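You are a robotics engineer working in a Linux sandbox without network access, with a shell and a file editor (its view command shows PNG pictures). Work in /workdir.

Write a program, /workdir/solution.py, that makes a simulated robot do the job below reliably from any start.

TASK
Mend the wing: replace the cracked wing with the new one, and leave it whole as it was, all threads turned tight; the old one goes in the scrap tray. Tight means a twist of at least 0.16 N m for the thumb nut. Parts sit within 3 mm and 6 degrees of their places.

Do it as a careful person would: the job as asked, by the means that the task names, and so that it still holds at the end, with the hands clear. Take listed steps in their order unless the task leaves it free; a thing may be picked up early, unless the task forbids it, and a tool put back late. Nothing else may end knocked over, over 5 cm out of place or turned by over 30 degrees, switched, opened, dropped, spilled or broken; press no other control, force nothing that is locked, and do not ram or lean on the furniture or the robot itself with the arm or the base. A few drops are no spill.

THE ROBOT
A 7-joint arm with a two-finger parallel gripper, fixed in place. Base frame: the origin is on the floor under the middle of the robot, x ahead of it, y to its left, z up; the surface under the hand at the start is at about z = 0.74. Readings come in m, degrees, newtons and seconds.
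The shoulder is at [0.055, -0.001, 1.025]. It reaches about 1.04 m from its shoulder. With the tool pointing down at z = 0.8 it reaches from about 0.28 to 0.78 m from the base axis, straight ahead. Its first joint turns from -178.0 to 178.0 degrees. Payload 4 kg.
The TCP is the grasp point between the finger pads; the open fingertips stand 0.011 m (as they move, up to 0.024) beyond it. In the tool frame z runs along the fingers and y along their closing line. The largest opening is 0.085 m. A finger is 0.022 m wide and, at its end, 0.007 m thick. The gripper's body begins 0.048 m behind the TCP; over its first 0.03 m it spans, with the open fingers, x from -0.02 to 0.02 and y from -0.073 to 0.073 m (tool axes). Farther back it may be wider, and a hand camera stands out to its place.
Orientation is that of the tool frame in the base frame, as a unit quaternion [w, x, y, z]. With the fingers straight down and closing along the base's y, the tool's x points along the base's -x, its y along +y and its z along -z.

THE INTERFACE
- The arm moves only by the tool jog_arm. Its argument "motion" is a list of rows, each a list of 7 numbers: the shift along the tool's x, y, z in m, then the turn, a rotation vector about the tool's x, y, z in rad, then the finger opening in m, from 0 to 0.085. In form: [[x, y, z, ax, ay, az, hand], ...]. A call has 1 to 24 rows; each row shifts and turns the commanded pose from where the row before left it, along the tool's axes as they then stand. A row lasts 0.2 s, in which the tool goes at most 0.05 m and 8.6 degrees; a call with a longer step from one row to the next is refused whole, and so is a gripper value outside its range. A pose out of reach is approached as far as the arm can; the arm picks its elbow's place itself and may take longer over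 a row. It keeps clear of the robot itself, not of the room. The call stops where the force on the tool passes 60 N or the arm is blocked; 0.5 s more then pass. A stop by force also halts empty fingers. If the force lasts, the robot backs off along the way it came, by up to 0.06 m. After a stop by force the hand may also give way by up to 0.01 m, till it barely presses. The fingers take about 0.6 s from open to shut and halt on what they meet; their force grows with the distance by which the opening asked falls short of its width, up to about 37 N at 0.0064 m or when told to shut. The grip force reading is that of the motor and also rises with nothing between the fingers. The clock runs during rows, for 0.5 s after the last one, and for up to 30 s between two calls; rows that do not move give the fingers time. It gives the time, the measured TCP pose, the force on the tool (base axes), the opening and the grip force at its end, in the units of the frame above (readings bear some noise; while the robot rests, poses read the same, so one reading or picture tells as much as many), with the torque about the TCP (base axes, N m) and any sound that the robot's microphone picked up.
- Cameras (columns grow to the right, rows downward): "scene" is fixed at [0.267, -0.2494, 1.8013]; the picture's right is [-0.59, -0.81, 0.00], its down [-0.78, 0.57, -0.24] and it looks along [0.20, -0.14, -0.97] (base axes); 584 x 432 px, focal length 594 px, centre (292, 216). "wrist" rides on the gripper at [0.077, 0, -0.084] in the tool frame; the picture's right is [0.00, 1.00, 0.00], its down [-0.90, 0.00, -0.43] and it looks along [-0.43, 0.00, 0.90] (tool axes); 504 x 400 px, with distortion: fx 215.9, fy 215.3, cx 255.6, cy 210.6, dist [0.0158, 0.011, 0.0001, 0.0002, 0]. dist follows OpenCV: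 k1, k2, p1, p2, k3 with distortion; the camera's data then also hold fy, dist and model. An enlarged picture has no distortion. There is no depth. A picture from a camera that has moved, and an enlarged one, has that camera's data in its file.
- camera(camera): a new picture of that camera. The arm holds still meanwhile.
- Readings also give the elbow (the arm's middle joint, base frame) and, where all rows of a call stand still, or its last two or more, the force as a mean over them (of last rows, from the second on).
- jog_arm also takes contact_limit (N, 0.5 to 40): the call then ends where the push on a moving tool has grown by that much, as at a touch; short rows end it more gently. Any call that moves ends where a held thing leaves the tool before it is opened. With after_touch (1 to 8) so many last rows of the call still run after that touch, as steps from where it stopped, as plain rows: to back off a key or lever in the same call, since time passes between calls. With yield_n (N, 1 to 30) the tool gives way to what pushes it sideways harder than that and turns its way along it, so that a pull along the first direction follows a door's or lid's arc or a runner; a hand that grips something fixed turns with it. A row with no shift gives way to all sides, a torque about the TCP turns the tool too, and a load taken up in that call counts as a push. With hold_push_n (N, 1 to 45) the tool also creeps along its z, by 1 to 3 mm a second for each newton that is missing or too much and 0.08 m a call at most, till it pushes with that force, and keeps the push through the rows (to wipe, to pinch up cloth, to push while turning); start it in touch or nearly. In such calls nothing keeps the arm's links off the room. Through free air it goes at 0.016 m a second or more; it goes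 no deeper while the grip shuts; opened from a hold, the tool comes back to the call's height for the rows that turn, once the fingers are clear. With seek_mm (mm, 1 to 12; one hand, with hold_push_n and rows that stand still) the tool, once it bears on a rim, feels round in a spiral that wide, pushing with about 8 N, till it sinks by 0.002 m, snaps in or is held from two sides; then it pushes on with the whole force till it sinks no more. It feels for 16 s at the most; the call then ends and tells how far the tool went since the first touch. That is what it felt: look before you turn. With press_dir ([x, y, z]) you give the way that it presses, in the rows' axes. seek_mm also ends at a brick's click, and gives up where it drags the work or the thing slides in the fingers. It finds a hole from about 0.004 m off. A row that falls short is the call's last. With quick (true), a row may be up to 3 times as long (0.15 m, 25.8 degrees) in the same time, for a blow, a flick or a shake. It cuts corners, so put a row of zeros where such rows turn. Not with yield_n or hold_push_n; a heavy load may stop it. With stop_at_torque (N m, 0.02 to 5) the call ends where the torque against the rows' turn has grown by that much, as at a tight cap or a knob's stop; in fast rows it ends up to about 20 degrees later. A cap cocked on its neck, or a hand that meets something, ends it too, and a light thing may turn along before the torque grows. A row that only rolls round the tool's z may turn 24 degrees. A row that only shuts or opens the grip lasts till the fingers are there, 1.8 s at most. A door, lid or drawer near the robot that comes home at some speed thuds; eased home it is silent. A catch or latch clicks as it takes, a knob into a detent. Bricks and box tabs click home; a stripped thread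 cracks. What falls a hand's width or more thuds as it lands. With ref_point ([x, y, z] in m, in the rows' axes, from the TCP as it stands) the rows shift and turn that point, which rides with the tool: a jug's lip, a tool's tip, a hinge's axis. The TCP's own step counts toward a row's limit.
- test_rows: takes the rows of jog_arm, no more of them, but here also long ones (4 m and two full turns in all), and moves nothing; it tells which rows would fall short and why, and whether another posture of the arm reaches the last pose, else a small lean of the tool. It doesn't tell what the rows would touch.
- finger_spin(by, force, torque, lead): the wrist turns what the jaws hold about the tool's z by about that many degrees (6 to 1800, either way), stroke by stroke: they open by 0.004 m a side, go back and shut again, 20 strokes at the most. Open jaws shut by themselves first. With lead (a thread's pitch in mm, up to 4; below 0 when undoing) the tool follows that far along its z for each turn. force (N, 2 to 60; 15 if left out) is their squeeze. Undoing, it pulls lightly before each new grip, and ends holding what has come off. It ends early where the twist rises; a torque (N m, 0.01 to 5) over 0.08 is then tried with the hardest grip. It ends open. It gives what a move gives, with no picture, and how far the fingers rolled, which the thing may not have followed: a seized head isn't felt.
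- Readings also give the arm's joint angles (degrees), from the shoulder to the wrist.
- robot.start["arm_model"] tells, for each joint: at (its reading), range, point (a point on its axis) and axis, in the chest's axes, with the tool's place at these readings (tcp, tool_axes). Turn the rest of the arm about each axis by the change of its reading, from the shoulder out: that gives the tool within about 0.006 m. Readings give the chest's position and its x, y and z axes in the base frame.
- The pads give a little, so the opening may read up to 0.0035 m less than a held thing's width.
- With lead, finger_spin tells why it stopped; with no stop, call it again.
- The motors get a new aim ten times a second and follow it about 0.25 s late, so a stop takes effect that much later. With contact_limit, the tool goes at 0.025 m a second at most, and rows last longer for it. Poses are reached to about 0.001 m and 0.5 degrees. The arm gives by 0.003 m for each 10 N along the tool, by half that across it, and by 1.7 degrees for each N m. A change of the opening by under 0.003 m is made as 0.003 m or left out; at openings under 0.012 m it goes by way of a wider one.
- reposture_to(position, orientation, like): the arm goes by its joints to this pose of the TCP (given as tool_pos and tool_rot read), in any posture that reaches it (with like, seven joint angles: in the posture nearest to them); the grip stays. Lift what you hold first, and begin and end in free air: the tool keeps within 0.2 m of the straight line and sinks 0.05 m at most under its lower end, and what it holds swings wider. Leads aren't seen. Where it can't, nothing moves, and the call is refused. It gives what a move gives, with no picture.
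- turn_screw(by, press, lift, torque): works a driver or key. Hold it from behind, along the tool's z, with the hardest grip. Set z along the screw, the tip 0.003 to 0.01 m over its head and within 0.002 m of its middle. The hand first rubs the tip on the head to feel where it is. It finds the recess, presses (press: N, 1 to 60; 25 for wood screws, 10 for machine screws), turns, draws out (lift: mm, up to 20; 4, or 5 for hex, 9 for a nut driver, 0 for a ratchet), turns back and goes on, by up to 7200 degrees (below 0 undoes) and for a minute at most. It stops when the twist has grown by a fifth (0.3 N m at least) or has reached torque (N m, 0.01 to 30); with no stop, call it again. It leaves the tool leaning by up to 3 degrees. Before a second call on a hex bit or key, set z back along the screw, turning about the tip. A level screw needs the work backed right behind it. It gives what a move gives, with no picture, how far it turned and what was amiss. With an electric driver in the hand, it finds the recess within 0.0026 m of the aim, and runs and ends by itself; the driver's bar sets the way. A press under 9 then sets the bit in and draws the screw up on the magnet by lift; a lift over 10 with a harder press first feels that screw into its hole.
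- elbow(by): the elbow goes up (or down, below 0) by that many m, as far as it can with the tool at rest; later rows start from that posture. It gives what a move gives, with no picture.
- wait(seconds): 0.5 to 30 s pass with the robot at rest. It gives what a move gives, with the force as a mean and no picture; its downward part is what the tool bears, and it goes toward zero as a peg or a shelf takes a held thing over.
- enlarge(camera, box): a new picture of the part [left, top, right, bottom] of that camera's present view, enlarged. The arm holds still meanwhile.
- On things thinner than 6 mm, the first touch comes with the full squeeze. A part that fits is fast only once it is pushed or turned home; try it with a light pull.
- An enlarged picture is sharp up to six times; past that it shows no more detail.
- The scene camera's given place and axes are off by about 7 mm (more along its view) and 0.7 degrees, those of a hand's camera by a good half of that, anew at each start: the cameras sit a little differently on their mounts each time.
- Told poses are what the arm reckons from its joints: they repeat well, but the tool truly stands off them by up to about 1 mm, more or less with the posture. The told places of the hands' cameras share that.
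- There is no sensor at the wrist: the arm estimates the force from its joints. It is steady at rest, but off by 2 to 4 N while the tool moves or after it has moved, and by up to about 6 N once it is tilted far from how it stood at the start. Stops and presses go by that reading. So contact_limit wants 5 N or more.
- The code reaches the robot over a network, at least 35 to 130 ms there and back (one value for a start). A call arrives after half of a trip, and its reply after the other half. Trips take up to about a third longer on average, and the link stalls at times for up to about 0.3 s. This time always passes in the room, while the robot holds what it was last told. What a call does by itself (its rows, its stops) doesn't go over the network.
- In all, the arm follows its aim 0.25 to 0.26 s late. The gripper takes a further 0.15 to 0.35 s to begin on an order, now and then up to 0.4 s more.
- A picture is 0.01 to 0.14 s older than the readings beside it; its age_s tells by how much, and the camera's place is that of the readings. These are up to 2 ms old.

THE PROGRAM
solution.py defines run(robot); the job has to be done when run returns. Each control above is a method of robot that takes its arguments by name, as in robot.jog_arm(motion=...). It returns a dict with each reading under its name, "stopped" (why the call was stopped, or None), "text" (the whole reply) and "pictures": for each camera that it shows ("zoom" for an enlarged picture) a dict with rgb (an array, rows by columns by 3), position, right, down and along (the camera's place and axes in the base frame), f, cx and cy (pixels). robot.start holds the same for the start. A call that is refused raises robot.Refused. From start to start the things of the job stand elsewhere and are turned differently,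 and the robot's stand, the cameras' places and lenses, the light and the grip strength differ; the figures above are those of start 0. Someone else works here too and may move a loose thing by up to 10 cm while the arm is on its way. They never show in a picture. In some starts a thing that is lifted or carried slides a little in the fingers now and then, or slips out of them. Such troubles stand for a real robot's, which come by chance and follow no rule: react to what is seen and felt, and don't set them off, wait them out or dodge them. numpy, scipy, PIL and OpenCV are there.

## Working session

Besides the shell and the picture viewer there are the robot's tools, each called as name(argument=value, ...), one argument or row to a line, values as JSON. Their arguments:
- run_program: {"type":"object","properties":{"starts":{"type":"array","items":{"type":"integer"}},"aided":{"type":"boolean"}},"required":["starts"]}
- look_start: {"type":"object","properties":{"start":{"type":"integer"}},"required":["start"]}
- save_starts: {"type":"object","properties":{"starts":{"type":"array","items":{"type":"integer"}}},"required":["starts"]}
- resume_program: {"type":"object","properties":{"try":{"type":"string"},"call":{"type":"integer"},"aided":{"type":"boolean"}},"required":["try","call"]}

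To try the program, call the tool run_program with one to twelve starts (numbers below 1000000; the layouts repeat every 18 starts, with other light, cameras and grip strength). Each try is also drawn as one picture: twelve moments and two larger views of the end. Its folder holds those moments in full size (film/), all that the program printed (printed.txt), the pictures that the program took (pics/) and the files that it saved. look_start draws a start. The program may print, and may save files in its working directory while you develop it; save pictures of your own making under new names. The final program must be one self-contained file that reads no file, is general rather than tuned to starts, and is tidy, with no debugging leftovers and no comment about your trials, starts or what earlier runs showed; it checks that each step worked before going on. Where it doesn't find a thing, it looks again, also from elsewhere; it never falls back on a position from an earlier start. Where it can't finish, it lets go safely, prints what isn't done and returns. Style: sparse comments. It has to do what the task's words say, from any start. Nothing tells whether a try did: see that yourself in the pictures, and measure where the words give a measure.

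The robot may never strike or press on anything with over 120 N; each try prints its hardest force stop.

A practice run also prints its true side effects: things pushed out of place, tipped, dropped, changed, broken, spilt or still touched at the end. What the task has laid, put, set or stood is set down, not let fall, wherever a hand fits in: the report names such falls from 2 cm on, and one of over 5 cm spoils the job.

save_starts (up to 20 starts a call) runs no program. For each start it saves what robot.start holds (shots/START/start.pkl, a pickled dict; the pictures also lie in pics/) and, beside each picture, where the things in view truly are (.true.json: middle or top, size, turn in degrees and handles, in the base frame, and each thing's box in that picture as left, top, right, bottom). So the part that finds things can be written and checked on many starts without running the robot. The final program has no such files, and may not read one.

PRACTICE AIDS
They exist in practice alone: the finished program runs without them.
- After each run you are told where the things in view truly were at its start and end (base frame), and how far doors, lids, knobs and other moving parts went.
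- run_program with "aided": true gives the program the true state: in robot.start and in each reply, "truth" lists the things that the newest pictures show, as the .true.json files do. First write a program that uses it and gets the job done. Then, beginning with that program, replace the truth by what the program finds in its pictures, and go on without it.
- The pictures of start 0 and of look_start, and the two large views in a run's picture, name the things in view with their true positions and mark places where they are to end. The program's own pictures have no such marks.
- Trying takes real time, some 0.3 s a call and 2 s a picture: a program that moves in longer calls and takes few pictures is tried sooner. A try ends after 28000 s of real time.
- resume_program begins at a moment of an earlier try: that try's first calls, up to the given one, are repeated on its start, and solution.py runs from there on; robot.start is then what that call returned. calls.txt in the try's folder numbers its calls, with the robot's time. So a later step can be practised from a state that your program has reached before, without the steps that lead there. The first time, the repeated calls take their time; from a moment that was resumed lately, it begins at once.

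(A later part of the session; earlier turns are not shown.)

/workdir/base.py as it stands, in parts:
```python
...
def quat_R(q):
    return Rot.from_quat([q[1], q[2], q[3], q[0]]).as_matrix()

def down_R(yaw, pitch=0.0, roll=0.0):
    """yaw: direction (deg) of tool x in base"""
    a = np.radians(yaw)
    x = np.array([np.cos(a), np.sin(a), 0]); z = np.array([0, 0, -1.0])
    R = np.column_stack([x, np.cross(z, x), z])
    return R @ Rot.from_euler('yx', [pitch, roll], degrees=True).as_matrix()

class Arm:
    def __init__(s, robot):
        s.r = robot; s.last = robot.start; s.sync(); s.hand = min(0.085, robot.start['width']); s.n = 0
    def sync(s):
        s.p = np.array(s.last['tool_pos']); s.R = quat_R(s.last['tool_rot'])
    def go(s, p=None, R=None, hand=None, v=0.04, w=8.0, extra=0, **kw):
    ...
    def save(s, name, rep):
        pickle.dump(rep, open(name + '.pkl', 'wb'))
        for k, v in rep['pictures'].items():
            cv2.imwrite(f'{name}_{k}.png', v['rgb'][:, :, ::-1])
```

View /workdir/v/a.png

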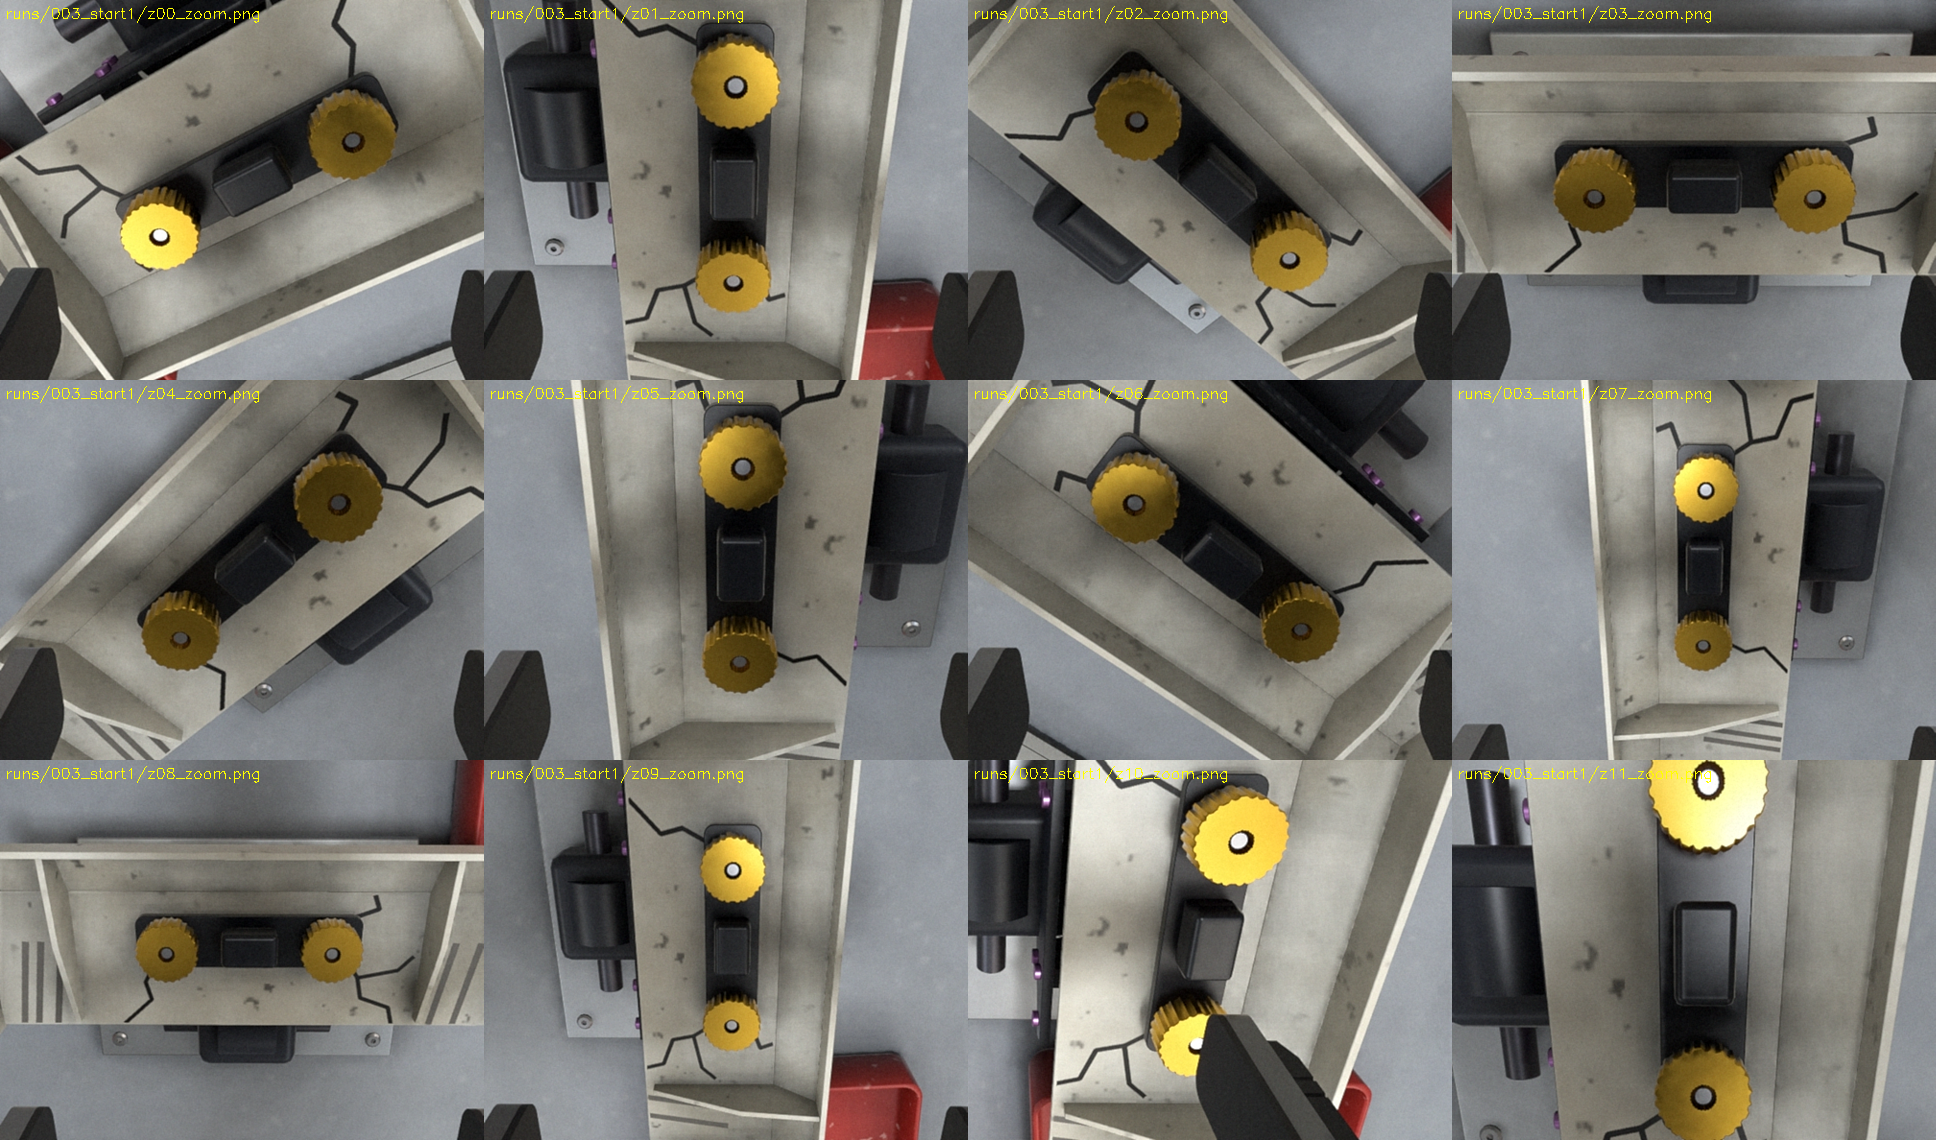

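View /workdir/v/b.png

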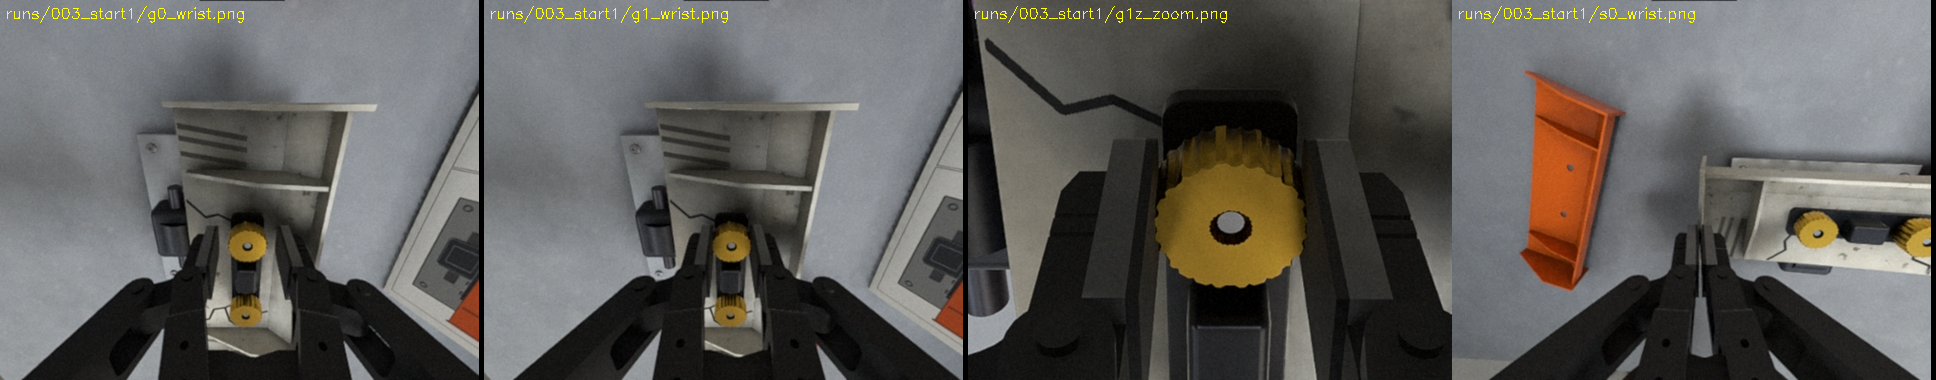

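View /workdir/runs/003_start1/film.png

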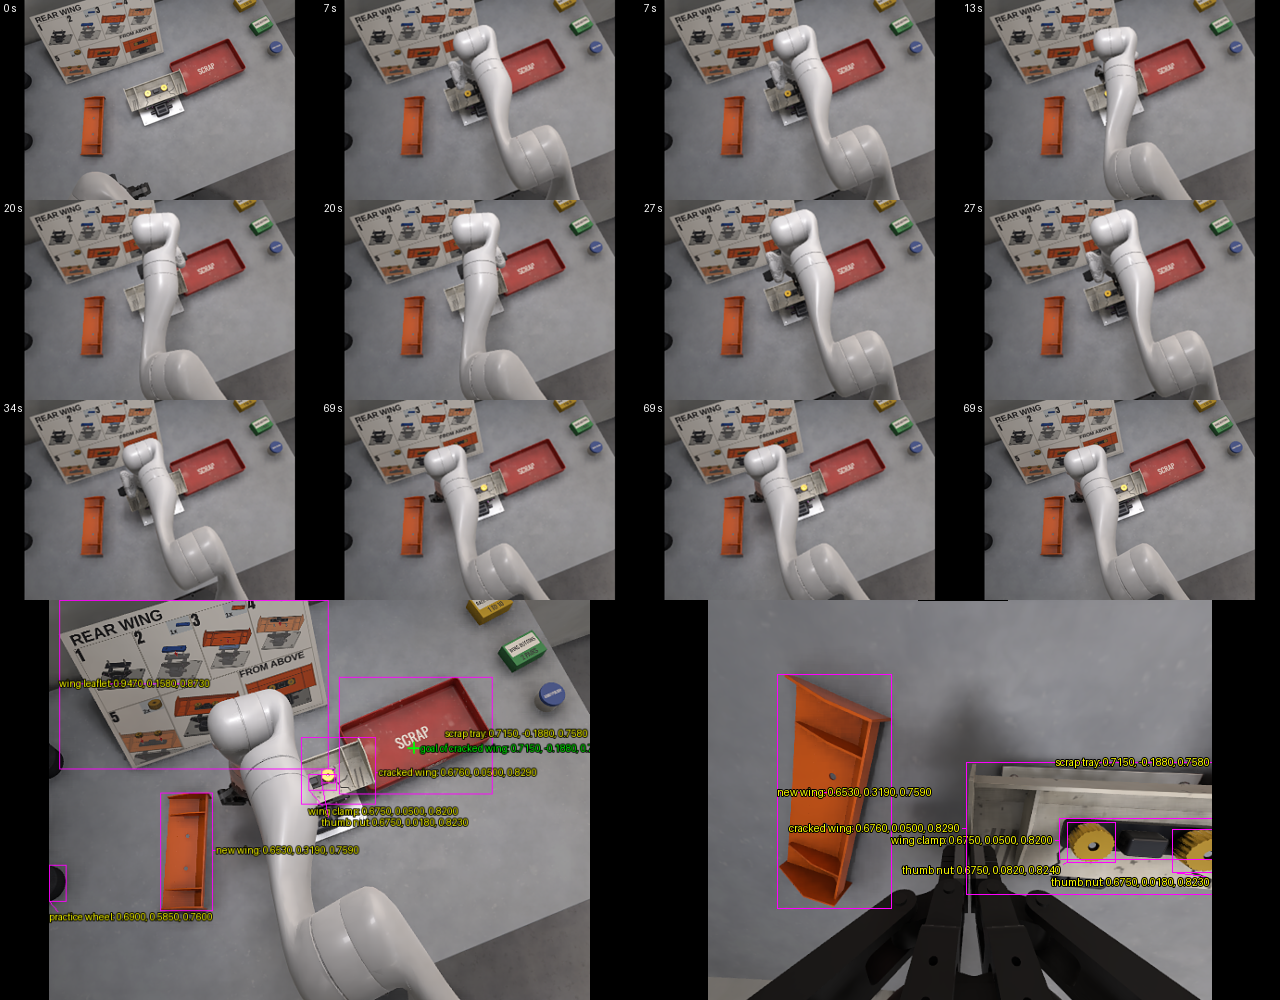

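```bash
cd /workdir; cat > ba.py <<'EOF'
import numpy as np, cv2, pickle, glob
from scipy.optimize import least_squares
from scipy.spatial.transform import Rotation as Rot
from scipy import ndimage as ndi
def load(f):
    r=pickle.load(open(f,'rb')); return list(r['pictures'].values())[0]
def cam(P,cal):
    R=np.column_stack([P['right'],P['down'],P['along']]); u,_,vt=np.linalg.svd(R); R=u@vt
    return P['position']+R@cal[:3], R@Rot.from_rotvec(cal[3:6]).as_matrix()
def proj(P,X,cal):
    c,R=cam(P,cal); q=(np.atleast_2d(X)-c)@R; x=q[:,:2]/q[:,2:]
    s=1+(cal[6] if len(cal)>6 else 0)
    if 'dist' in P:
        k1,k2,p1,p2,k3=P['dist']; r2=(x**2).sum(1); a,b=x.T
        x=np.stack([a*(1+k1*r2+k2*r2**2)+2*p1*a*b+p2*(r2+2*a*a), b*(1+k1*r2+k2*r2**2)+2*p2*a*b+p1*(r2+2*b*b)],1)
    return x*s*[P['f'],P.get('fy',P['f'])]+[P['cx'],P['cy']]
def holes(P):
    im=cv2.GaussianBlur(P['rgb'],(0,0),0.8).astype(float); r,g,b=im.transpose(2,0,1)
    y=np.minimum(r,g*1.3)-b
    m=(y>45)&(g>0.55*r)
    lab,n=ndi.label(ndi.binary_fill_holes(m)&~m); out=[]
    for i in range(1,n+1):
        k=lab==i
        if k.sum()>100:
            ring=ndi.binary_dilation(k,iterations=6)&~ndi.binary_dilation(k,iterations=3)
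            k2=ndi.binary_fill_holes(ndi.binary_dilation(k,iterations=4)&(y<0.65*np.median(y[ring])))
            v,u=np.nonzero(k2); out.append((u.mean(),v.mean(),k2.sum()))
    return np.array(out)
if __name__=='__main__':
    Ps=[load(f) for f in sorted(glob.glob('runs/003_start1/z*.pkl'))+['runs/003_start1/g1z.pkl','runs/002_start1/w2z.pkl']]
    N=np.array([[0.675,0.082,0.83],[0.675,0.018,0.83]])
    obs=[]
    for i,P in enumerate(Ps):
        h=holes(P); p=proj(P,N,np.zeros(6))
        for j in range(2):
            d=np.linalg.norm(h[:,:2]-p[j],axis=1)
            if d.min()<40: obs.append((i,j,h[d.argmin(),:2])); print(i,j,h[d.argmin()].round(1),(h[d.argmin(),:2]-p[j]).round(1))
    for off in (0,0.5):
      for nc in (6,7):
        def res(x):
            return np.concatenate([proj(Ps[i],x[3*j:3*j+3],x[6:])[0]-uv-off for i,j,uv in obs])
        s=least_squares(res,np.r_[N.ravel(),np.zeros(nc)],x_scale=0.001)
        print(off,nc,(s.x*1000).round(2),s.fun.std(), (np.sqrt(np.diag(np.linalg.inv(s.jac.T@s.jac)))*1000*s.fun.std()).round(2))
        if nc==6: print(s.fun.reshape(-1,2).round(1).T); np.save('cal1.npy',s.x[6:])
EOF
python3 ba.py; python3 -c "
import pickle
r=pickle.load(open('/workdir/runs/003_start1/c00.pkl','rb')); print(r.keys(), r['text'])"
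```

```text
0 0 [367.6 147.7 403. ] [8.4 0.8]
0 1 [165.9 246.7 305. ] [ 8.7 -1.3]
1 0 [261.6  90.6 479. ] [7.  4.4]
1 1 [259.2 295.  285. ] [4.7 1.7]
2 0 [175.3 126.8 432. ] [9.1 5.5]
2 1 [334.9 271.1 303. ] [5.6 3.8]
3 0 [148.  207.1 349. ] [10.8  6.5]
3 1 [378.  207.3 361. ] [8.3 7.5]
4 0 [188.4 269.7 245. ] [13.4  2.9]
4 1 [353.4 129.2 407. ] [13.7  7.1]
5 0 [266.3 295.  246. ] [12.3  1.4]
5 1 [269.7  92.4 469. ] [16.3  5. ]
6 0 [346.4 260.6 247. ] [10.  -0.3]
6 1 [172.9 130.  418. ] [14.2  1.7]
7 0 [261.4 277.3 176. ] [9.3 1.3]
7 1 [264.4 115.2 259. ] [11.7  2.9]
8 0 [173.1 202.4 216. ] [8.1 4.3]
8 1 [346.1 203.  215. ] [6.7 5. ]
9 0 [258.7 114.9 263. ] [5.1 2.7]
9 1 [257.6 277.3 185. ] [3.6 1.1]
10 0 [284.3  85.5 522. ] [5.5 5.3]
11 0 [ 267.    21.2 1011. ] [13.4  8.9]
11 1 [261.2 351.5 573. ] [8.6 5. ]
12 0 [ 273.5  237.  1263. ] [12.3  4.8]
13 0 [347.4 291.5 188. ] [ 6.4 -0.8]
13 1 [175.8 290.4 190. ] [ 7.7 -1.7]
0 6 [ 6.7390e+02  8.2020e+01  8.3506e+02  6.7392e+02  1.8100e+01  8.3528e+02
 -3.6300e+00  4.4000e-01 -5.9300e+00 -5.7600e+00  4.5300e+00 -5.1700e+00] 0.40751901704799365 [0.04 0.05 7.04 0.04 0.04 7.04 0.14 2.96 6.42 1.02 0.82 0.73]
[[-0.1 -0.4  0.7  0.5  0.1 -0.2  0.5  0.2 -0.9 -0.6  0.1 -0.   1.   0.4
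  -0.2 -0.2 -0.1 -0.3  0.2  0.1 -0.2 -0.5  0.   0.   0.1 -0.1]
 [-0.1  0.5 -0.2 -0.1  0.4  0.6 -0.8 -0.3  0.7  0.3  0.  -0.1  0.  -1.1
  -0.2  0.  -0.3  0.  -0.3 -0.2  0.7  0.2 -0.3 -0.  -0.1  0.4]]
0 7 [673.9   82.05 831.79 673.93  18.05 832.    -3.59  -1.03  -2.16  -6.04
   4.34  -5.24  -6.5 ] 0.39334683032535717 [0.04 0.05 7.01 0.04 0.05 7.01 0.14 2.96 6.5  1.   0.8  0.7  3.31]
0.5 6 [673.89  82.03 836.04 673.93  18.1  836.28  -3.61   0.89  -6.82  -4.83
   3.57  -5.41] 0.4107885870200985 [0.04 0.05 7.1  0.04 0.04 7.09 0.14 2.99 6.47 1.03 0.83 0.73]
[[-0.1 -0.4  0.7  0.5  0.  -0.1  0.5  0.2 -1.  -0.6  0.1 -0.   1.1  0.4
  -0.2 -0.2 -0.  -0.2  0.2  0.1 -0.2 -0.5  0.1  0.1  0.  -0.2]
 [-0.2  0.5 -0.3 -0.1  0.3  0.6 -0.8 -0.3  0.7  0.3  0.1 -0.1 -0.  -1.1
  -0.2  0.1 -0.3  0.1 -0.3 -0.2  0.7  0.3 -0.3  0.1 -0.1  0.3]]
0.5 7 [ 6.7389e+02  8.2070e+01  8.3246e+02  6.7394e+02  1.8050e+01  8.3269e+02
 -3.5700e+00 -7.2000e-01 -2.6800e+00 -5.1200e+00  3.3600e+00 -5.4800e+00
 -7.1700e+00] 0.3936701314481464 [0.04 0.05 7.02 0.04 0.05 7.01 0.14 2.96 6.5  1.   0.8  0.7  3.31]
dict_keys(['stopped', 'text', 'taken', 'truth', 'pictures']) taken
```

```bash
cd /workdir; cat >> base.py <<'EOF'
def tr(r):
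    for t in r.get('truth',[]):
        if not any(k in t['name'] for k in ('leaf','scrap','wheel','tub','box')): print('      ',t['name'],t['centre'],t['yaw'],t['tilt'],t['foot_top_z'])
def st(r,tag=''):
    R=quat_R(r['tool_rot'])
    print(tag,r['clock'],r['tool_pos'],'tilt',np.degrees(R[:2,2]).round(2),'yaw %.1f'%np.degrees(np.arctan2(R[1,0],R[0,0])),'F',r['contact_force'],r.get('mean force'),'M',r['moment'],r['width'],r['grasp_force'],r['stopped'],{k:v for k,v in r.items() if k not in ('clock','tool_pos','tool_rot','contact_force','mean force','moment','width','grasp_force','stopped','text','truth','pictures','elbow','joint angles','chest position','chest axes',"joints allow a turn about the tool's z of")})
EOF
cat base.py > solution.py; cat >> solution.py <<'EOF'
def run(robot):
    a = Arm(robot)
    n=np.array([0.6739,0.082,0.83])
    a.go(n+[0,0,0.06], down_R(90), hand=0.034)
    J=lambda rows,**k: robot.jog_arm(motion=[[float(x) for x in r] for r in rows],**k)
    for i in range(3): st(J([[0,0,0,0,0,0,0.034]]),'zero')
    for ax in range(3):
      for sg in (1,-1):
        for i in range(6):
            row=[0]*6+[0.034]; row[ax]=0.0003*sg
            st(J([row]),f'step {ax} {sg}')
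    for i in range(4):
        st(J([[0,0,0.02,0,0,0,0.034]]),'dn')
        st(J([[0,0,-0.02,0,0,0,0.034]]),'up')
    for i in range(4):
        st(J([[0,0,0,0,0,0.35,0.034]]*4),'r+')
        st(J([[0,0,0,0,0,-0.35,0.034]]*4),'r-')
EOF
```

```text
(no output)
```

run_program(
  starts=[1],
  aided=true,
)

```text
start 1: the program ran to its end; ended at 55 s after 56 calls; force stops 0; side effects: none; picture: runs/004_start1/film.png
truly, at the start (base frame, m): new wing middle [0.653, 0.319, 0.759], turned 160.0 degrees; wing clamp middle [0.675, 0.05, 0.82], turned -90.0 degrees; thumb nut middle [0.675, 0.082, 0.823], turned -90.0 degrees; thumb nut middle [0.675, 0.018, 0.823], turned -90.0 degrees; cracked wing middle [0.676, 0.05, 0.829], turned -90.0 degrees; scrap top [0.715, -0.188, 0.744], turned -86.0 degrees
truly, at the end (base frame, m): new wing middle [0.653, 0.319, 0.759], turned 160.0 degrees; wing clamp middle [0.675, 0.05, 0.82], turned -90.0 degrees; thumb nut middle [0.675, 0.082, 0.823], turned -90.0 degrees; thumb nut middle [0.675, 0.018, 0.823], turned -90.0 degrees; cracked wing middle [0.676, 0.05, 0.829], turned -90.0 degrees; scrap top [0.715, -0.188, 0.744], turned -86.0 degrees; wing leaflet middle [0.947, 0.158, 0.873], turned -91.0 degrees; scrap tray middle [0.715, -0.188, 0.758], turned -86.0 degrees
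0.6, -0.1, 0.4] None M [0.19, 0.0, 0.16] 0.0344 0.1 None {}
step 2 -1 31.5 [0.6739, 0.0819, 0.889] tilt [0. 0.] yaw 90.0 F [0.4, -0.1, 0.4] None M [0.17, -0.04, 0.16] 0.0344 0.0 None {}
step 2 -1 32.4 [0.6738, 0.0817, 0.89] tilt [0. 0.] yaw 90.0 F [0.6, 0.2, 1.3] None M [0.12, 0.03, 0.22] 0.0344 0.1 None {}
step 2 -1 33.2 [0.6739, 0.0817, 0.8901] tilt [0. 0.] yaw 90.0 F [0.7, 0.0, 1.3] None M [0.13, 0.06, 0.23] 0.0344 0.0 None {}
step 2 -1 34.0 [0.6739, 0.0817, 0.89] tilt [0. 0.] yaw 90.0 F [0.7, 0.0, 1.3] None M [0.14, 0.04, 0.24] 0.0344 0.0 None {}
dn 34.7 [0.6741, 0.0819, 0.8708] tilt [0. 0.] yaw 90.0 F [0.1, 0.1, 1.6] None M [0.09, 0.13, 0.09] 0.0344 0.1 None {}
up 35.5 [0.6732, 0.082, 0.89] tilt [0. 0.] yaw 90.0 F [0.9, -0.7, 0.7] None M [0.05, 0.07, -0.04] 0.0344 0.0 None {}
dn 36.3 [0.6739, 0.0811, 0.8711] tilt [0.16 0.  ] yaw 90.0 F [1.9, 1.3, 1.5] None M [-0.09, 0.39, -0.05] 0.0344 0.0 None {}
up 37.2 [0.6734, 0.0814, 0.89] tilt [0. 0.] yaw 90.2 F [1.6, 0.6, -0.4] None M [0.01, 0.4, -0.03] 0.0344 0.0 None {}
dn 37.9 [0.6738, 0.0821, 0.8707] tilt [0.16 0.  ] yaw 90.0 F [1.8, -0.4, 1.9] None M [0.22, 0.33, 0.03] 0.0344 0.1 None {}
up 38.8 [0.6741, 0.0815, 0.8903] tilt [0. 0.] yaw 90.0 F [-0.5, -0.2, 0.3] None M [0.17, -0.17, 0.03] 0.0344 0.0 None {}
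dn 39.6 [0.6738, 0.0821, 0.87] tilt [0. 0.] yaw 90.0 F [0.8, -0.2, 3.0] None M [0.11, 0.22, 0.1] 0.0344 0.0 None {}
up 40.4 [0.6737, 0.0819, 0.8905] tilt [0.16 0.  ] yaw 90.0 F [0.4, 0.8, 1.8] None M [-0.12, 0.1, 0.11] 0.0344 0.0 None {}
r+ 42.0 [0.6739, 0.082, 0.8906] tilt [-0.11 -0.01] yaw 9.5 F [1.0, -0.9, 1.9] None M [0.08, 0.06, 0.14] 0.0344 0.1 None {}
r- 43.8 [0.6739, 0.0811, 0.8911] tilt [-0.   -0.16] yaw 89.8 F [0.4, 2.6, 0.3] None M [-0.34, 0.22, -0.05] 0.0344 0.0 None {}
r+ 45.4 [0.6737, 0.0809, 0.8909] tilt [0. 0.] yaw 9.5 F [-0.5, -0.8, 1.3] None M [0.12, 0.06, 0.06] 0.0344 0.1 None {}
r- 47.2 [0.6743, 0.0811, 0.891] tilt [ 0.08 -0.08] yaw 90.0 F [-1.1, -0.4, 2.0] None M [0.14, -0.03, 0.17] 0.0344 0.1 None {}
r+ 48.8 [0.6737, 0.0816, 0.8903] tilt [0. 0.] yaw 9.5 F [1.3, -1.7, 0.9] None M [0.48, 0.29, 0.26] 0.0344 0.2 None {}
r- 50.5 [0.6744, 0.0813, 0.8913] tilt [ 0.08 -0.08] yaw 90.2 F [1.1, -0.4, -0.5] None M [0.09, 0.15, -0.13] 0.0344 0.1 None {}
r+ 52.2 [0.674, 0.0819, 0.891] tilt [0.11 0.01] yaw 9.5 F [0.4, -0.8, 1.4] None M [0.32, 0.15, 0.24] 0.0344 0.1 None {}
r- 54.5 [0.6742, 0.0819, 0.889] tilt [-0.08 -0.08] yaw 89.8 F [-1.0, -1.3, 0.8] None M [0.17, -0.18, 0.11] 0.0344 0.1 None {}
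```

```bash
cd /workdir; d=$(ls -d runs/*|tail -1); cut -c1-150 $d/printed.txt
```

```text
go [0.6739 0.082  0.89  ] -> [0.6739, 0.0814, 0.8904] rot err 0.27 [0.1, 0.8, 1.2] [0.07, -0.04, 0.26] 0.0344 0.0 [11.8, 49.7, 9.8, 58.6, -7.7, 72.4, 
zero 3.8 [0.674, 0.0819, 0.8907] tilt [0. 0.] yaw 90.0 F [-0.6, -0.2, 1.5] [-0.42, 0.05, 1.54] M [0.23, -0.18, 0.22] 0.0344 0.0 None {}
zero 4.6 [0.6739, 0.0819, 0.8906] tilt [0. 0.] yaw 90.0 F [-0.7, -0.1, 1.6] [-0.62, -0.15, 1.57] M [0.21, -0.2, 0.23] 0.0344 0.0 None {}
zero 5.4 [0.6739, 0.0819, 0.8907] tilt [0. 0.] yaw 90.0 F [-0.6, -0.1, 1.6] [-0.63, -0.12, 1.58] M [0.21, -0.19, 0.23] 0.0344 0.1 None {}
step 0 1 6.1 [0.6739, 0.0819, 0.8907] tilt [0. 0.] yaw 90.0 F [-0.6, -0.1, 1.5] None M [0.19, -0.19, 0.23] 0.0344 0.0 None {}
step 0 1 6.9 [0.6739, 0.0819, 0.8907] tilt [0. 0.] yaw 90.0 F [-0.6, -0.2, 1.6] None M [0.22, -0.18, 0.24] 0.0344 0.1 None {}
step 0 1 7.7 [0.6739, 0.0819, 0.8907] tilt [0. 0.] yaw 90.0 F [-0.6, -0.2, 1.7] None M [0.23, -0.19, 0.22] 0.0344 0.1 None {}
step 0 1 8.5 [0.6743, 0.0829, 0.8905] tilt [0. 0.] yaw 90.0 F [-1.4, -0.5, 1.5] None M [0.23, -0.34, 0.21] 0.0344 0.0 None {}
step 0 1 9.3 [0.6743, 0.0828, 0.8904] tilt [0. 0.] yaw 90.0 F [-1.5, -0.5, 1.3] None M [0.22, -0.35, 0.19] 0.0344 0.0 None {}
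step 0 1 10.1 [0.6743, 0.0828, 0.8905] tilt [0. 0.] yaw 90.0 F [-1.4, -0.6, 1.4] None M [0.24, -0.33, 0.2] 0.0344 0.2 None {}
step 0 -1 10.9 [0.6743, 0.0828, 0.8905] tilt [0. 0.] yaw 90.0 F [-1.4, -0.5, 1.4] None M [0.22, -0.35, 0.21] 0.0344 0.1 None {}
step 0 -1 11.7 [0.6743, 0.0828, 0.8905] tilt [0. 0.] yaw 90.0 F [-1.5, -0.5, 1.4] None M [0.24, -0.35, 0.2] 0.0344 0.0 None {}
step 0 -1 12.5 [0.6743, 0.0828, 0.8905] tilt [0. 0.] yaw 90.0 F [-1.6, -0.5, 1.4] None M [0.22, -0.38, 0.2] 0.0344 0.1 None {}
step 0 -1 13.3 [0.6738, 0.0819, 0.8905] tilt [0. 0.] yaw 90.0 F [-1.2, 0.3, 2.3] None M [0.16, -0.33, 0.18] 0.0344 0.0 None {}
step 0 -1 14.1 [0.6738, 0.082, 0.8907] tilt [0. 0.] yaw 90.0 F [-1.1, 0.2, 2.3] None M [0.16, -0.3, 0.16] 0.0344 0.0 None {}
step 0 -1 14.9 [0.6738, 0.082, 0.8906] tilt [0. 0.] yaw 90.0 F [-1.2, 0.3, 2.2] None M [0.13, -0.31, 0.18] 0.0344 0.0 None {}
step 1 1 15.7 [0.6738, 0.082, 0.8906] tilt [0. 0.] yaw 90.0 F [-1.1, 0.3, 2.3] None M [0.18, -0.32, 0.21] 0.0344 0.1 None {}
step 1 1 16.5 [0.6738, 0.082, 0.8906] tilt [0. 0.] yaw 90.0 F [-1.2, 0.2, 2.2] None M [0.17, -0.35, 0.19] 0.0344 0.0 None {}
step 1 1 17.3 [0.6748, 0.0812, 0.8908] tilt [0. 0.] yaw 90.0 F [-0.7, -0.7, 1.6] None M [0.3, -0.17, 0.13] 0.0344 0.1 None {}
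step 1 1 18.1 [0.6747, 0.0813, 0.8908] tilt [0. 0.] yaw 90.0 F [-0.6, -0.6, 1.7] None M [0.29, -0.15, 0.14] 0.0344 0.1 None {}
step 1 1 18.9 [0.6748, 0.0813, 0.8908] tilt [0. 0.] yaw 90.0 F [-0.7, -0.6, 1.6] None M [0.3, -0.16, 0.15] 0.0344 0.0 None {}
step 1 1 19.7 [0.6756, 0.0812, 0.8905] tilt [0.16 0.  ] yaw 90.0 F [0.3, -0.5, 1.3] None M [0.29, -0.01, 0.17] 0.0344 0.0 None {}
step 1 -1 20.5 [0.6753, 0.0814, 0.8899] tilt [0. 0.] yaw 90.0 F [1.0, -0.2, 0.8] None M [0.28, 0.12, 0.21] 0.0344 0.0 None {}
step 1 -1 21.3 [0.6754, 0.0814, 0.8901] tilt [0. 0.] yaw 90.0 F [0.9, -0.2, 0.8] None M [0.29, 0.08, 0.22] 0.0344 0.1 None {}
step 1 -1 22.1 [0.6746, 0.0818, 0.89] tilt [0. 0.] yaw 90.0 F [1.8, -0.5, 0.4] None M [0.26, 0.18, 0.16] 0.0344 0.1 None {}
step 1 -1 22.9 [0.6746, 0.0817, 0.8901] tilt [0. 0.] yaw 90.0 F [1.8, -0.4, 0.4] None M [0.23, 0.16, 0.14] 0.0344 0.0 None {}
step 1 -1 23.6 [0.6746, 0.0818, 0.89] tilt [0. 0.] yaw 90.0 F [1.8, -0.4, 0.4] None M [0.23, 0.16, 0.18] 0.0344 0.2 None {}
step 1 -1 24.4 [0.6746, 0.0818, 0.89] tilt [0. 0.] yaw 90.0 F [1.6, -0.5, 0.4] None M [0.24, 0.14, 0.14] 0.0344 0.1 None {}
step 2 1 25.2 [0.6746, 0.0817, 0.8901] tilt [0. 0.] yaw 90.0 F [1.7, -0.5, 0.4] None M [0.25, 0.16, 0.16] 0.0344 0.1 None {}
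step 2 1 26.0 [0.6746, 0.0818, 0.8901] tilt [0. 0.] yaw 90.0 F [1.7, -0.3, 0.3] None M [0.23, 0.15, 0.16] 0.0344 0.0 None {}
step 2 1 26.8 [0.6746, 0.0817, 0.89] tilt [0. 0.] yaw 90.0 F [1.7, -0.4, 0.4] None M [0.24, 0.17, 0.14] 0.0344 0.0 None {}
step 2 1 27.6 [0.6741, 0.0818, 0.8895] tilt [0.16 0.  ] yaw 90.0 F [1.5, -0.5, 0.9] None M [0.26, 0.23, 0.19] 0.0344 0.1 None {}
step 2 1 28.4 [0.674, 0.0816, 0.8893] tilt [0. 0.] yaw 90.0 F [1.4, -0.4, 0.8] None M [0.26, 0.21, 0.17] 0.0344 0.1 None {}
step 2 1 29.2 [0.674, 0.0817, 0.8882] tilt [0. 0.] yaw 90.0 F [0.4, -0.2, 1.0] None M [0.19, -0.01, 0.24] 0.0344 0.0 None {}
step 2 -1 30.0 [0.6739, 0.0819, 0.8891] tilt [0. 0.] yaw 90.0 F [0.4, 0.0, 0.4] None M [0.16, -0.06, 0.17] 0.0344 0.0 None {}
step 2 -1 30.8 [0.6739, 0.0819, 0.8891] tilt [0. 0.] yaw 90.0 F [0.6, -0.1, 0.4] None M [0.19, 0.0, 0.16] 0.0344 0.1 None {}
step 2 -1 31.5 [0.6739, 0.0819, 0.889] tilt [0. 0.] yaw 90.0 F [0.4, -0.1, 0.4] None M [0.17, -0.04, 0.16] 0.0344 0.0 None {}
step 2 -1 32.4 [0.6738, 0.0817, 0.89] tilt [0. 0.] yaw 90.0 F [0.6, 0.2, 1.3] None M [0.12, 0.03, 0.22] 0.0344 0.1 None {}
step 2 -1 33.2 [0.6739, 0.0817, 0.8901] tilt [0. 0.] yaw 90.0 F [0.7, 0.0, 1.3] None M [0.13, 0.06, 0.23] 0.0344 0.0 None {}
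step 2 -1 34.0 [0.6739, 0.0817, 0.89] tilt [0. 0.] yaw 90.0 F [0.7, 0.0, 1.3] None M [0.14, 0.04, 0.24] 0.0344 0.0 None {}
dn 34.7 [0.6741, 0.0819, 0.8708] tilt [0. 0.] yaw 90.0 F [0.1, 0.1, 1.6] None M [0.09, 0.13, 0.09] 0.0344 0.1 None {}
up 35.5 [0.6732, 0.082, 0.89] tilt [0. 0.] yaw 90.0 F [0.9, -0.7, 0.7] None M [0.05, 0.07, -0.04] 0.0344 0.0 None {}
dn 36.3 [0.6739, 0.0811, 0.8711] tilt [0.16 0.  ] yaw 90.0 F [1.9, 1.3, 1.5] None M [-0.09, 0.39, -0.05] 0.0344 0.0 None {}
up 37.2 [0.6734, 0.0814, 0.89] tilt [0. 0.] yaw 90.2 F [1.6, 0.6, -0.4] None M [0.01, 0.4, -0.03] 0.0344 0.0 None {}
dn 37.9 [0.6738, 0.0821, 0.8707] tilt [0.16 0.  ] yaw 90.0 F [1.8, -0.4, 1.9] None M [0.22, 0.33, 0.03] 0.0344 0.1 None {}
up 38.8 [0.6741, 0.0815, 0.8903] tilt [0. 0.] yaw 90.0 F [-0.5, -0.2, 0.3] None M [0.17, -0.17, 0.03] 0.0344 0.0 None {}
dn 39.6 [0.6738, 0.0821, 0.87] tilt [0. 0.] yaw 90.0 F [0.8, -0.2, 3.0] None M [0.11, 0.22, 0.1] 0.0344 0.0 None {}
up 40.4 [0.6737, 0.0819, 0.8905] tilt [0.16 0.  ] yaw 90.0 F [0.4, 0.8, 1.8] None M [-0.12, 0.1, 0.11] 0.0344 0.0 None {}
r+ 42.0 [0.6739, 0.082, 0.8906] tilt [-0.11 -0.01] yaw 9.5 F [1.0, -0.9, 1.9] None M [0.08, 0.06, 0.14] 0.0344 0.1 None {}
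r- 43.8 [0.6739, 0.0811, 0.8911] tilt [-0.   -0.16] yaw 89.8 F [0.4, 2.6, 0.3] None M [-0.34, 0.22, -0.05] 0.0344 0.0 None {}
r+ 45.4 [0.6737, 0.0809, 0.8909] tilt [0. 0.] yaw 9.5 F [-0.5, -0.8, 1.3] None M [0.12, 0.06, 0.06] 0.0344 0.1 None {}
r- 47.2 [0.6743, 0.0811, 0.891] tilt [ 0.08 -0.08] yaw 90.0 F [-1.1, -0.4, 2.0] None M [0.14, -0.03, 0.17] 0.0344 0.1 None {}
r+ 48.8 [0.6737, 0.0816, 0.8903] tilt [0. 0.] yaw 9.5 F [1.3, -1.7, 0.9] None M [0.48, 0.29, 0.26] 0.0344 0.2 None {}
r- 50.5 [0.6744, 0.0813, 0.8913] tilt [ 0.08 -0.08] yaw 90.2 F [1.1, -0.4, -0.5] None M [0.09, 0.15, -0.13] 0.0344 0.1 None {}
r+ 52.2 [0.674, 0.0819, 0.891] tilt [0.11 0.01] yaw 9.5 F [0.4, -0.8, 1.4] None M [0.32, 0.15, 0.24] 0.0344 0.1 None {}
r- 54.5 [0.6742, 0.0819, 0.889] tilt [-0.08 -0.08] yaw 89.8 F [-1.0, -1.3, 0.8] None M [0.17, -0.18, 0.11] 0.0344 0.1 None {}
```

```bash
cd /workdir; python3 - <<'EOF'
s=open('base.py').read()
s=s.replace("""        s.sync()
        print('go', np.round(p, 4), '->', s.last['tool_pos'], 'rot err %.2f' % np.degrees(Rot.from_matrix(s.R.T @ R).magnitude()), s.last['contact_force'], s.last['moment'], s.last['width'], s.last['grasp_force'], s.last['joint angles'], s.last['stopped'], s.last['clock'])
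""","""        s.p, s.R = p, R
        if s.last['stopped']: s.sync()
        st(s.last, str(np.round(p,4)))
""")
open('base.py','w').write(s)
EOF
cat base.py > solution.py; cat >> solution.py <<'EOF'
def run(robot):
    a = Arm(robot)
    n=np.array([0.6739,0.082,0.83])
    a.go(n+[0,0,0.06], down_R(90), hand=0.0)
    a.go([0.6739,0.05,0.86])
    a.go([0.6739,0.05,0.84],v=0.001,contact_limit=6)
    a.go([0.6739,0.05,0.87])
    a.go(n+[0,0,0.04], down_R(55), hand=0.031)
    robot.camera(camera='wrist')
    p=n+[0,0,0.0125]
    a.go(p, v=0.01, contact_limit=8)
    for i in range(10):
        a.go(hand=0.015)
        r=a.go(R=down_R(125), w=23.9)
        print([ (t['centre'],t['yaw'],t['foot_top_z']) for t in r['truth'] if t['name'] in('thumb nut','wing clamp')])
        a.go(hand=0.031)
        a.go(R=down_R(55), w=23.9)
    a.go(R=down_R(90))
    a.save('g1z', robot.enlarge(camera='wrist', box=[195,200,315,300]))
EOF
```

```text
(no output)
```

run_program(
  starts=[1],
  aided=true,
)

```text
start 1: the program ran to its end; ended at 70 s after 49 calls; force stops 0; side effects: none; picture: runs/005_start1/film.png
truly, at the start (base frame, m): new wing middle [0.653, 0.319, 0.759], turned 160.0 degrees; wing clamp middle [0.675, 0.05, 0.82], turned -90.0 degrees; thumb nut middle [0.675, 0.082, 0.823], turned -90.0 degrees; thumb nut middle [0.675, 0.018, 0.823], turned -90.0 degrees; cracked wing middle [0.676, 0.05, 0.829], turned -90.0 degrees; scrap top [0.715, -0.188, 0.744], turned -86.0 degrees
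truly, at the end (base frame, m): new wing middle [0.653, 0.319, 0.759], turned 160.0 degrees; wing clamp middle [0.675, 0.05, 0.82], turned -90.0 degrees; thumb nut middle [0.675, 0.082, 0.825], turned -110.0 degrees; thumb nut middle [0.675, 0.018, 0.823], turned -90.0 degrees; cracked wing middle [0.676, 0.05, 0.829], turned -90.0 degrees; scrap top [0.715, -0.188, 0.744], turned -86.0 degrees; wing leaflet middle [0.947, 0.158, 0.873], turned -91.0 degrees; scrap tray middle [0.715, -0.188, 0.758], turned -86.0 degrees
 0.8432] tilt [-0.05  0.1 ] yaw 54.8 F [1.0, 0.0, 0.5] None M [0.1, 0.12, 0.2] 0.0316 0.1 None {}
[0.6739 0.082  0.8425] 52.2 [0.6748, 0.0819, 0.8423] tilt [0.1  0.05] yaw 54.9 F [2.4, -0.4, 1.1] [1.59, -0.47, 1.03] M [0.04, 0.06, 0.21] 0.0232 34.1 None {}
[0.6739 0.082  0.8425] 53.6 [0.6749, 0.0819, 0.8424] tilt [ 0.26 -0.  ] yaw 124.9 F [3.3, -1.9, 1.0] None M [0.27, 0.02, 0.1] 0.0232 33.3 None {}
[([0.675, 0.05, 0.82], -90.0, [0.812, 0.828]), ([0.675, 0.082, 0.825], 110.0, [0.818, 0.832]), ([0.675, 0.018, 0.823], -90.0, [0.816, 0.83])]
[0.6739 0.082  0.8425] 54.9 [0.6739, 0.0822, 0.8426] tilt [ 0.26 -0.  ] yaw 124.9 F [0.6, -1.8, 1.3] [1.41, -1.7, 0.9] M [0.5, 0.09, 0.24] 0.0312 0.0 None {}
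[0.6739 0.082  0.8425] 56.3 [0.6741, 0.0822, 0.8425] tilt [0.1  0.05] yaw 54.7 F [-1.1, -0.7, 0.6] None M [0.14, -0.28, 0.17] 0.0312 0.0 None {}
[0.6739 0.082  0.8425] 58.3 [0.6745, 0.0816, 0.8423] tilt [0.31 0.16] yaw 54.7 F [2.1, -1.7, 1.6] [1.15, -1.46, 1.4] M [0.24, -0.14, 0.17] 0.0236 37.3 None {}
[0.6739 0.082  0.8425] 59.8 [0.6748, 0.0816, 0.8423] tilt [ 0.26 -0.  ] yaw 125.0 F [2.9, -1.2, 1.0] None M [0.25, 0.05, -0.05] 0.0236 37.4 None {}
[([0.675, 0.05, 0.82], -90.0, [0.812, 0.828]), ([0.675, 0.082, 0.825], 179.0, [0.818, 0.832]), ([0.675, 0.018, 0.823], -90.0, [0.816, 0.83])]
[0.6739 0.082  0.8425] 61.0 [0.674, 0.0821, 0.8428] tilt [ 0.26 -0.  ] yaw 125.0 F [-2.1, 1.6, 2.3] [0.08, 0.43, 1.35] M [-0.07, -0.22, 0.03] 0.0316 0.0 None {}
[0.6739 0.082  0.8425] 62.5 [0.6736, 0.082, 0.8428] tilt [-0.06  0.36] yaw 54.8 F [0.4, 0.7, 0.7] None M [0.15, 0.12, 0.08] 0.0316 0.2 None {}
[0.6739 0.082  0.8425] 64.2 [0.6747, 0.0816, 0.8432] tilt [0.15 0.21] yaw 54.9 F [1.9, -0.7, 1.8] [1.02, -0.53, 0.82] M [0.13, -0.09, 0.09] 0.024 36.8 None {}
[0.6739 0.082  0.8425] 65.8 [0.675, 0.0817, 0.8431] tilt [ 0.3  -0.16] yaw 124.7 F [2.8, 0.2, 2.7] None M [-0.15, -0.05, 0.09] 0.0236 37.3 None {}
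[([0.675, 0.05, 0.82], -90.0, [0.812, 0.828]), ([0.675, 0.082, 0.825], -111.0, [0.818, 0.832]), ([0.675, 0.018, 0.823], -90.0, [0.816, 0.83])]
[0.6739 0.082  0.8425] 66.9 [0.6738, 0.0826, 0.8424] tilt [ 0.1  -0.05] yaw 125.0 F [-1.1, -0.3, 1.2] [0.84, -0.19, 1.76] M [0.06, -0.14, 0.09] 0.0316 0.1 None {}
[0.6739 0.082  0.8425] 68.3 [0.6743, 0.0819, 0.8432] tilt [0.31 0.16] yaw 54.6 F [-0.3, -0.8, 1.8] None M [0.22, 0.17, 0.15] 0.0316 0.2 None {}
[0.6739 0.082  0.8425] 69.9 [0.6735, 0.0825, 0.8422] tilt [0.16 0.16] yaw 89.8 F [0.3, 0.2, 1.5] None M [0.27, 0.11, -0.05] 0.0316 0.2 None {}
```

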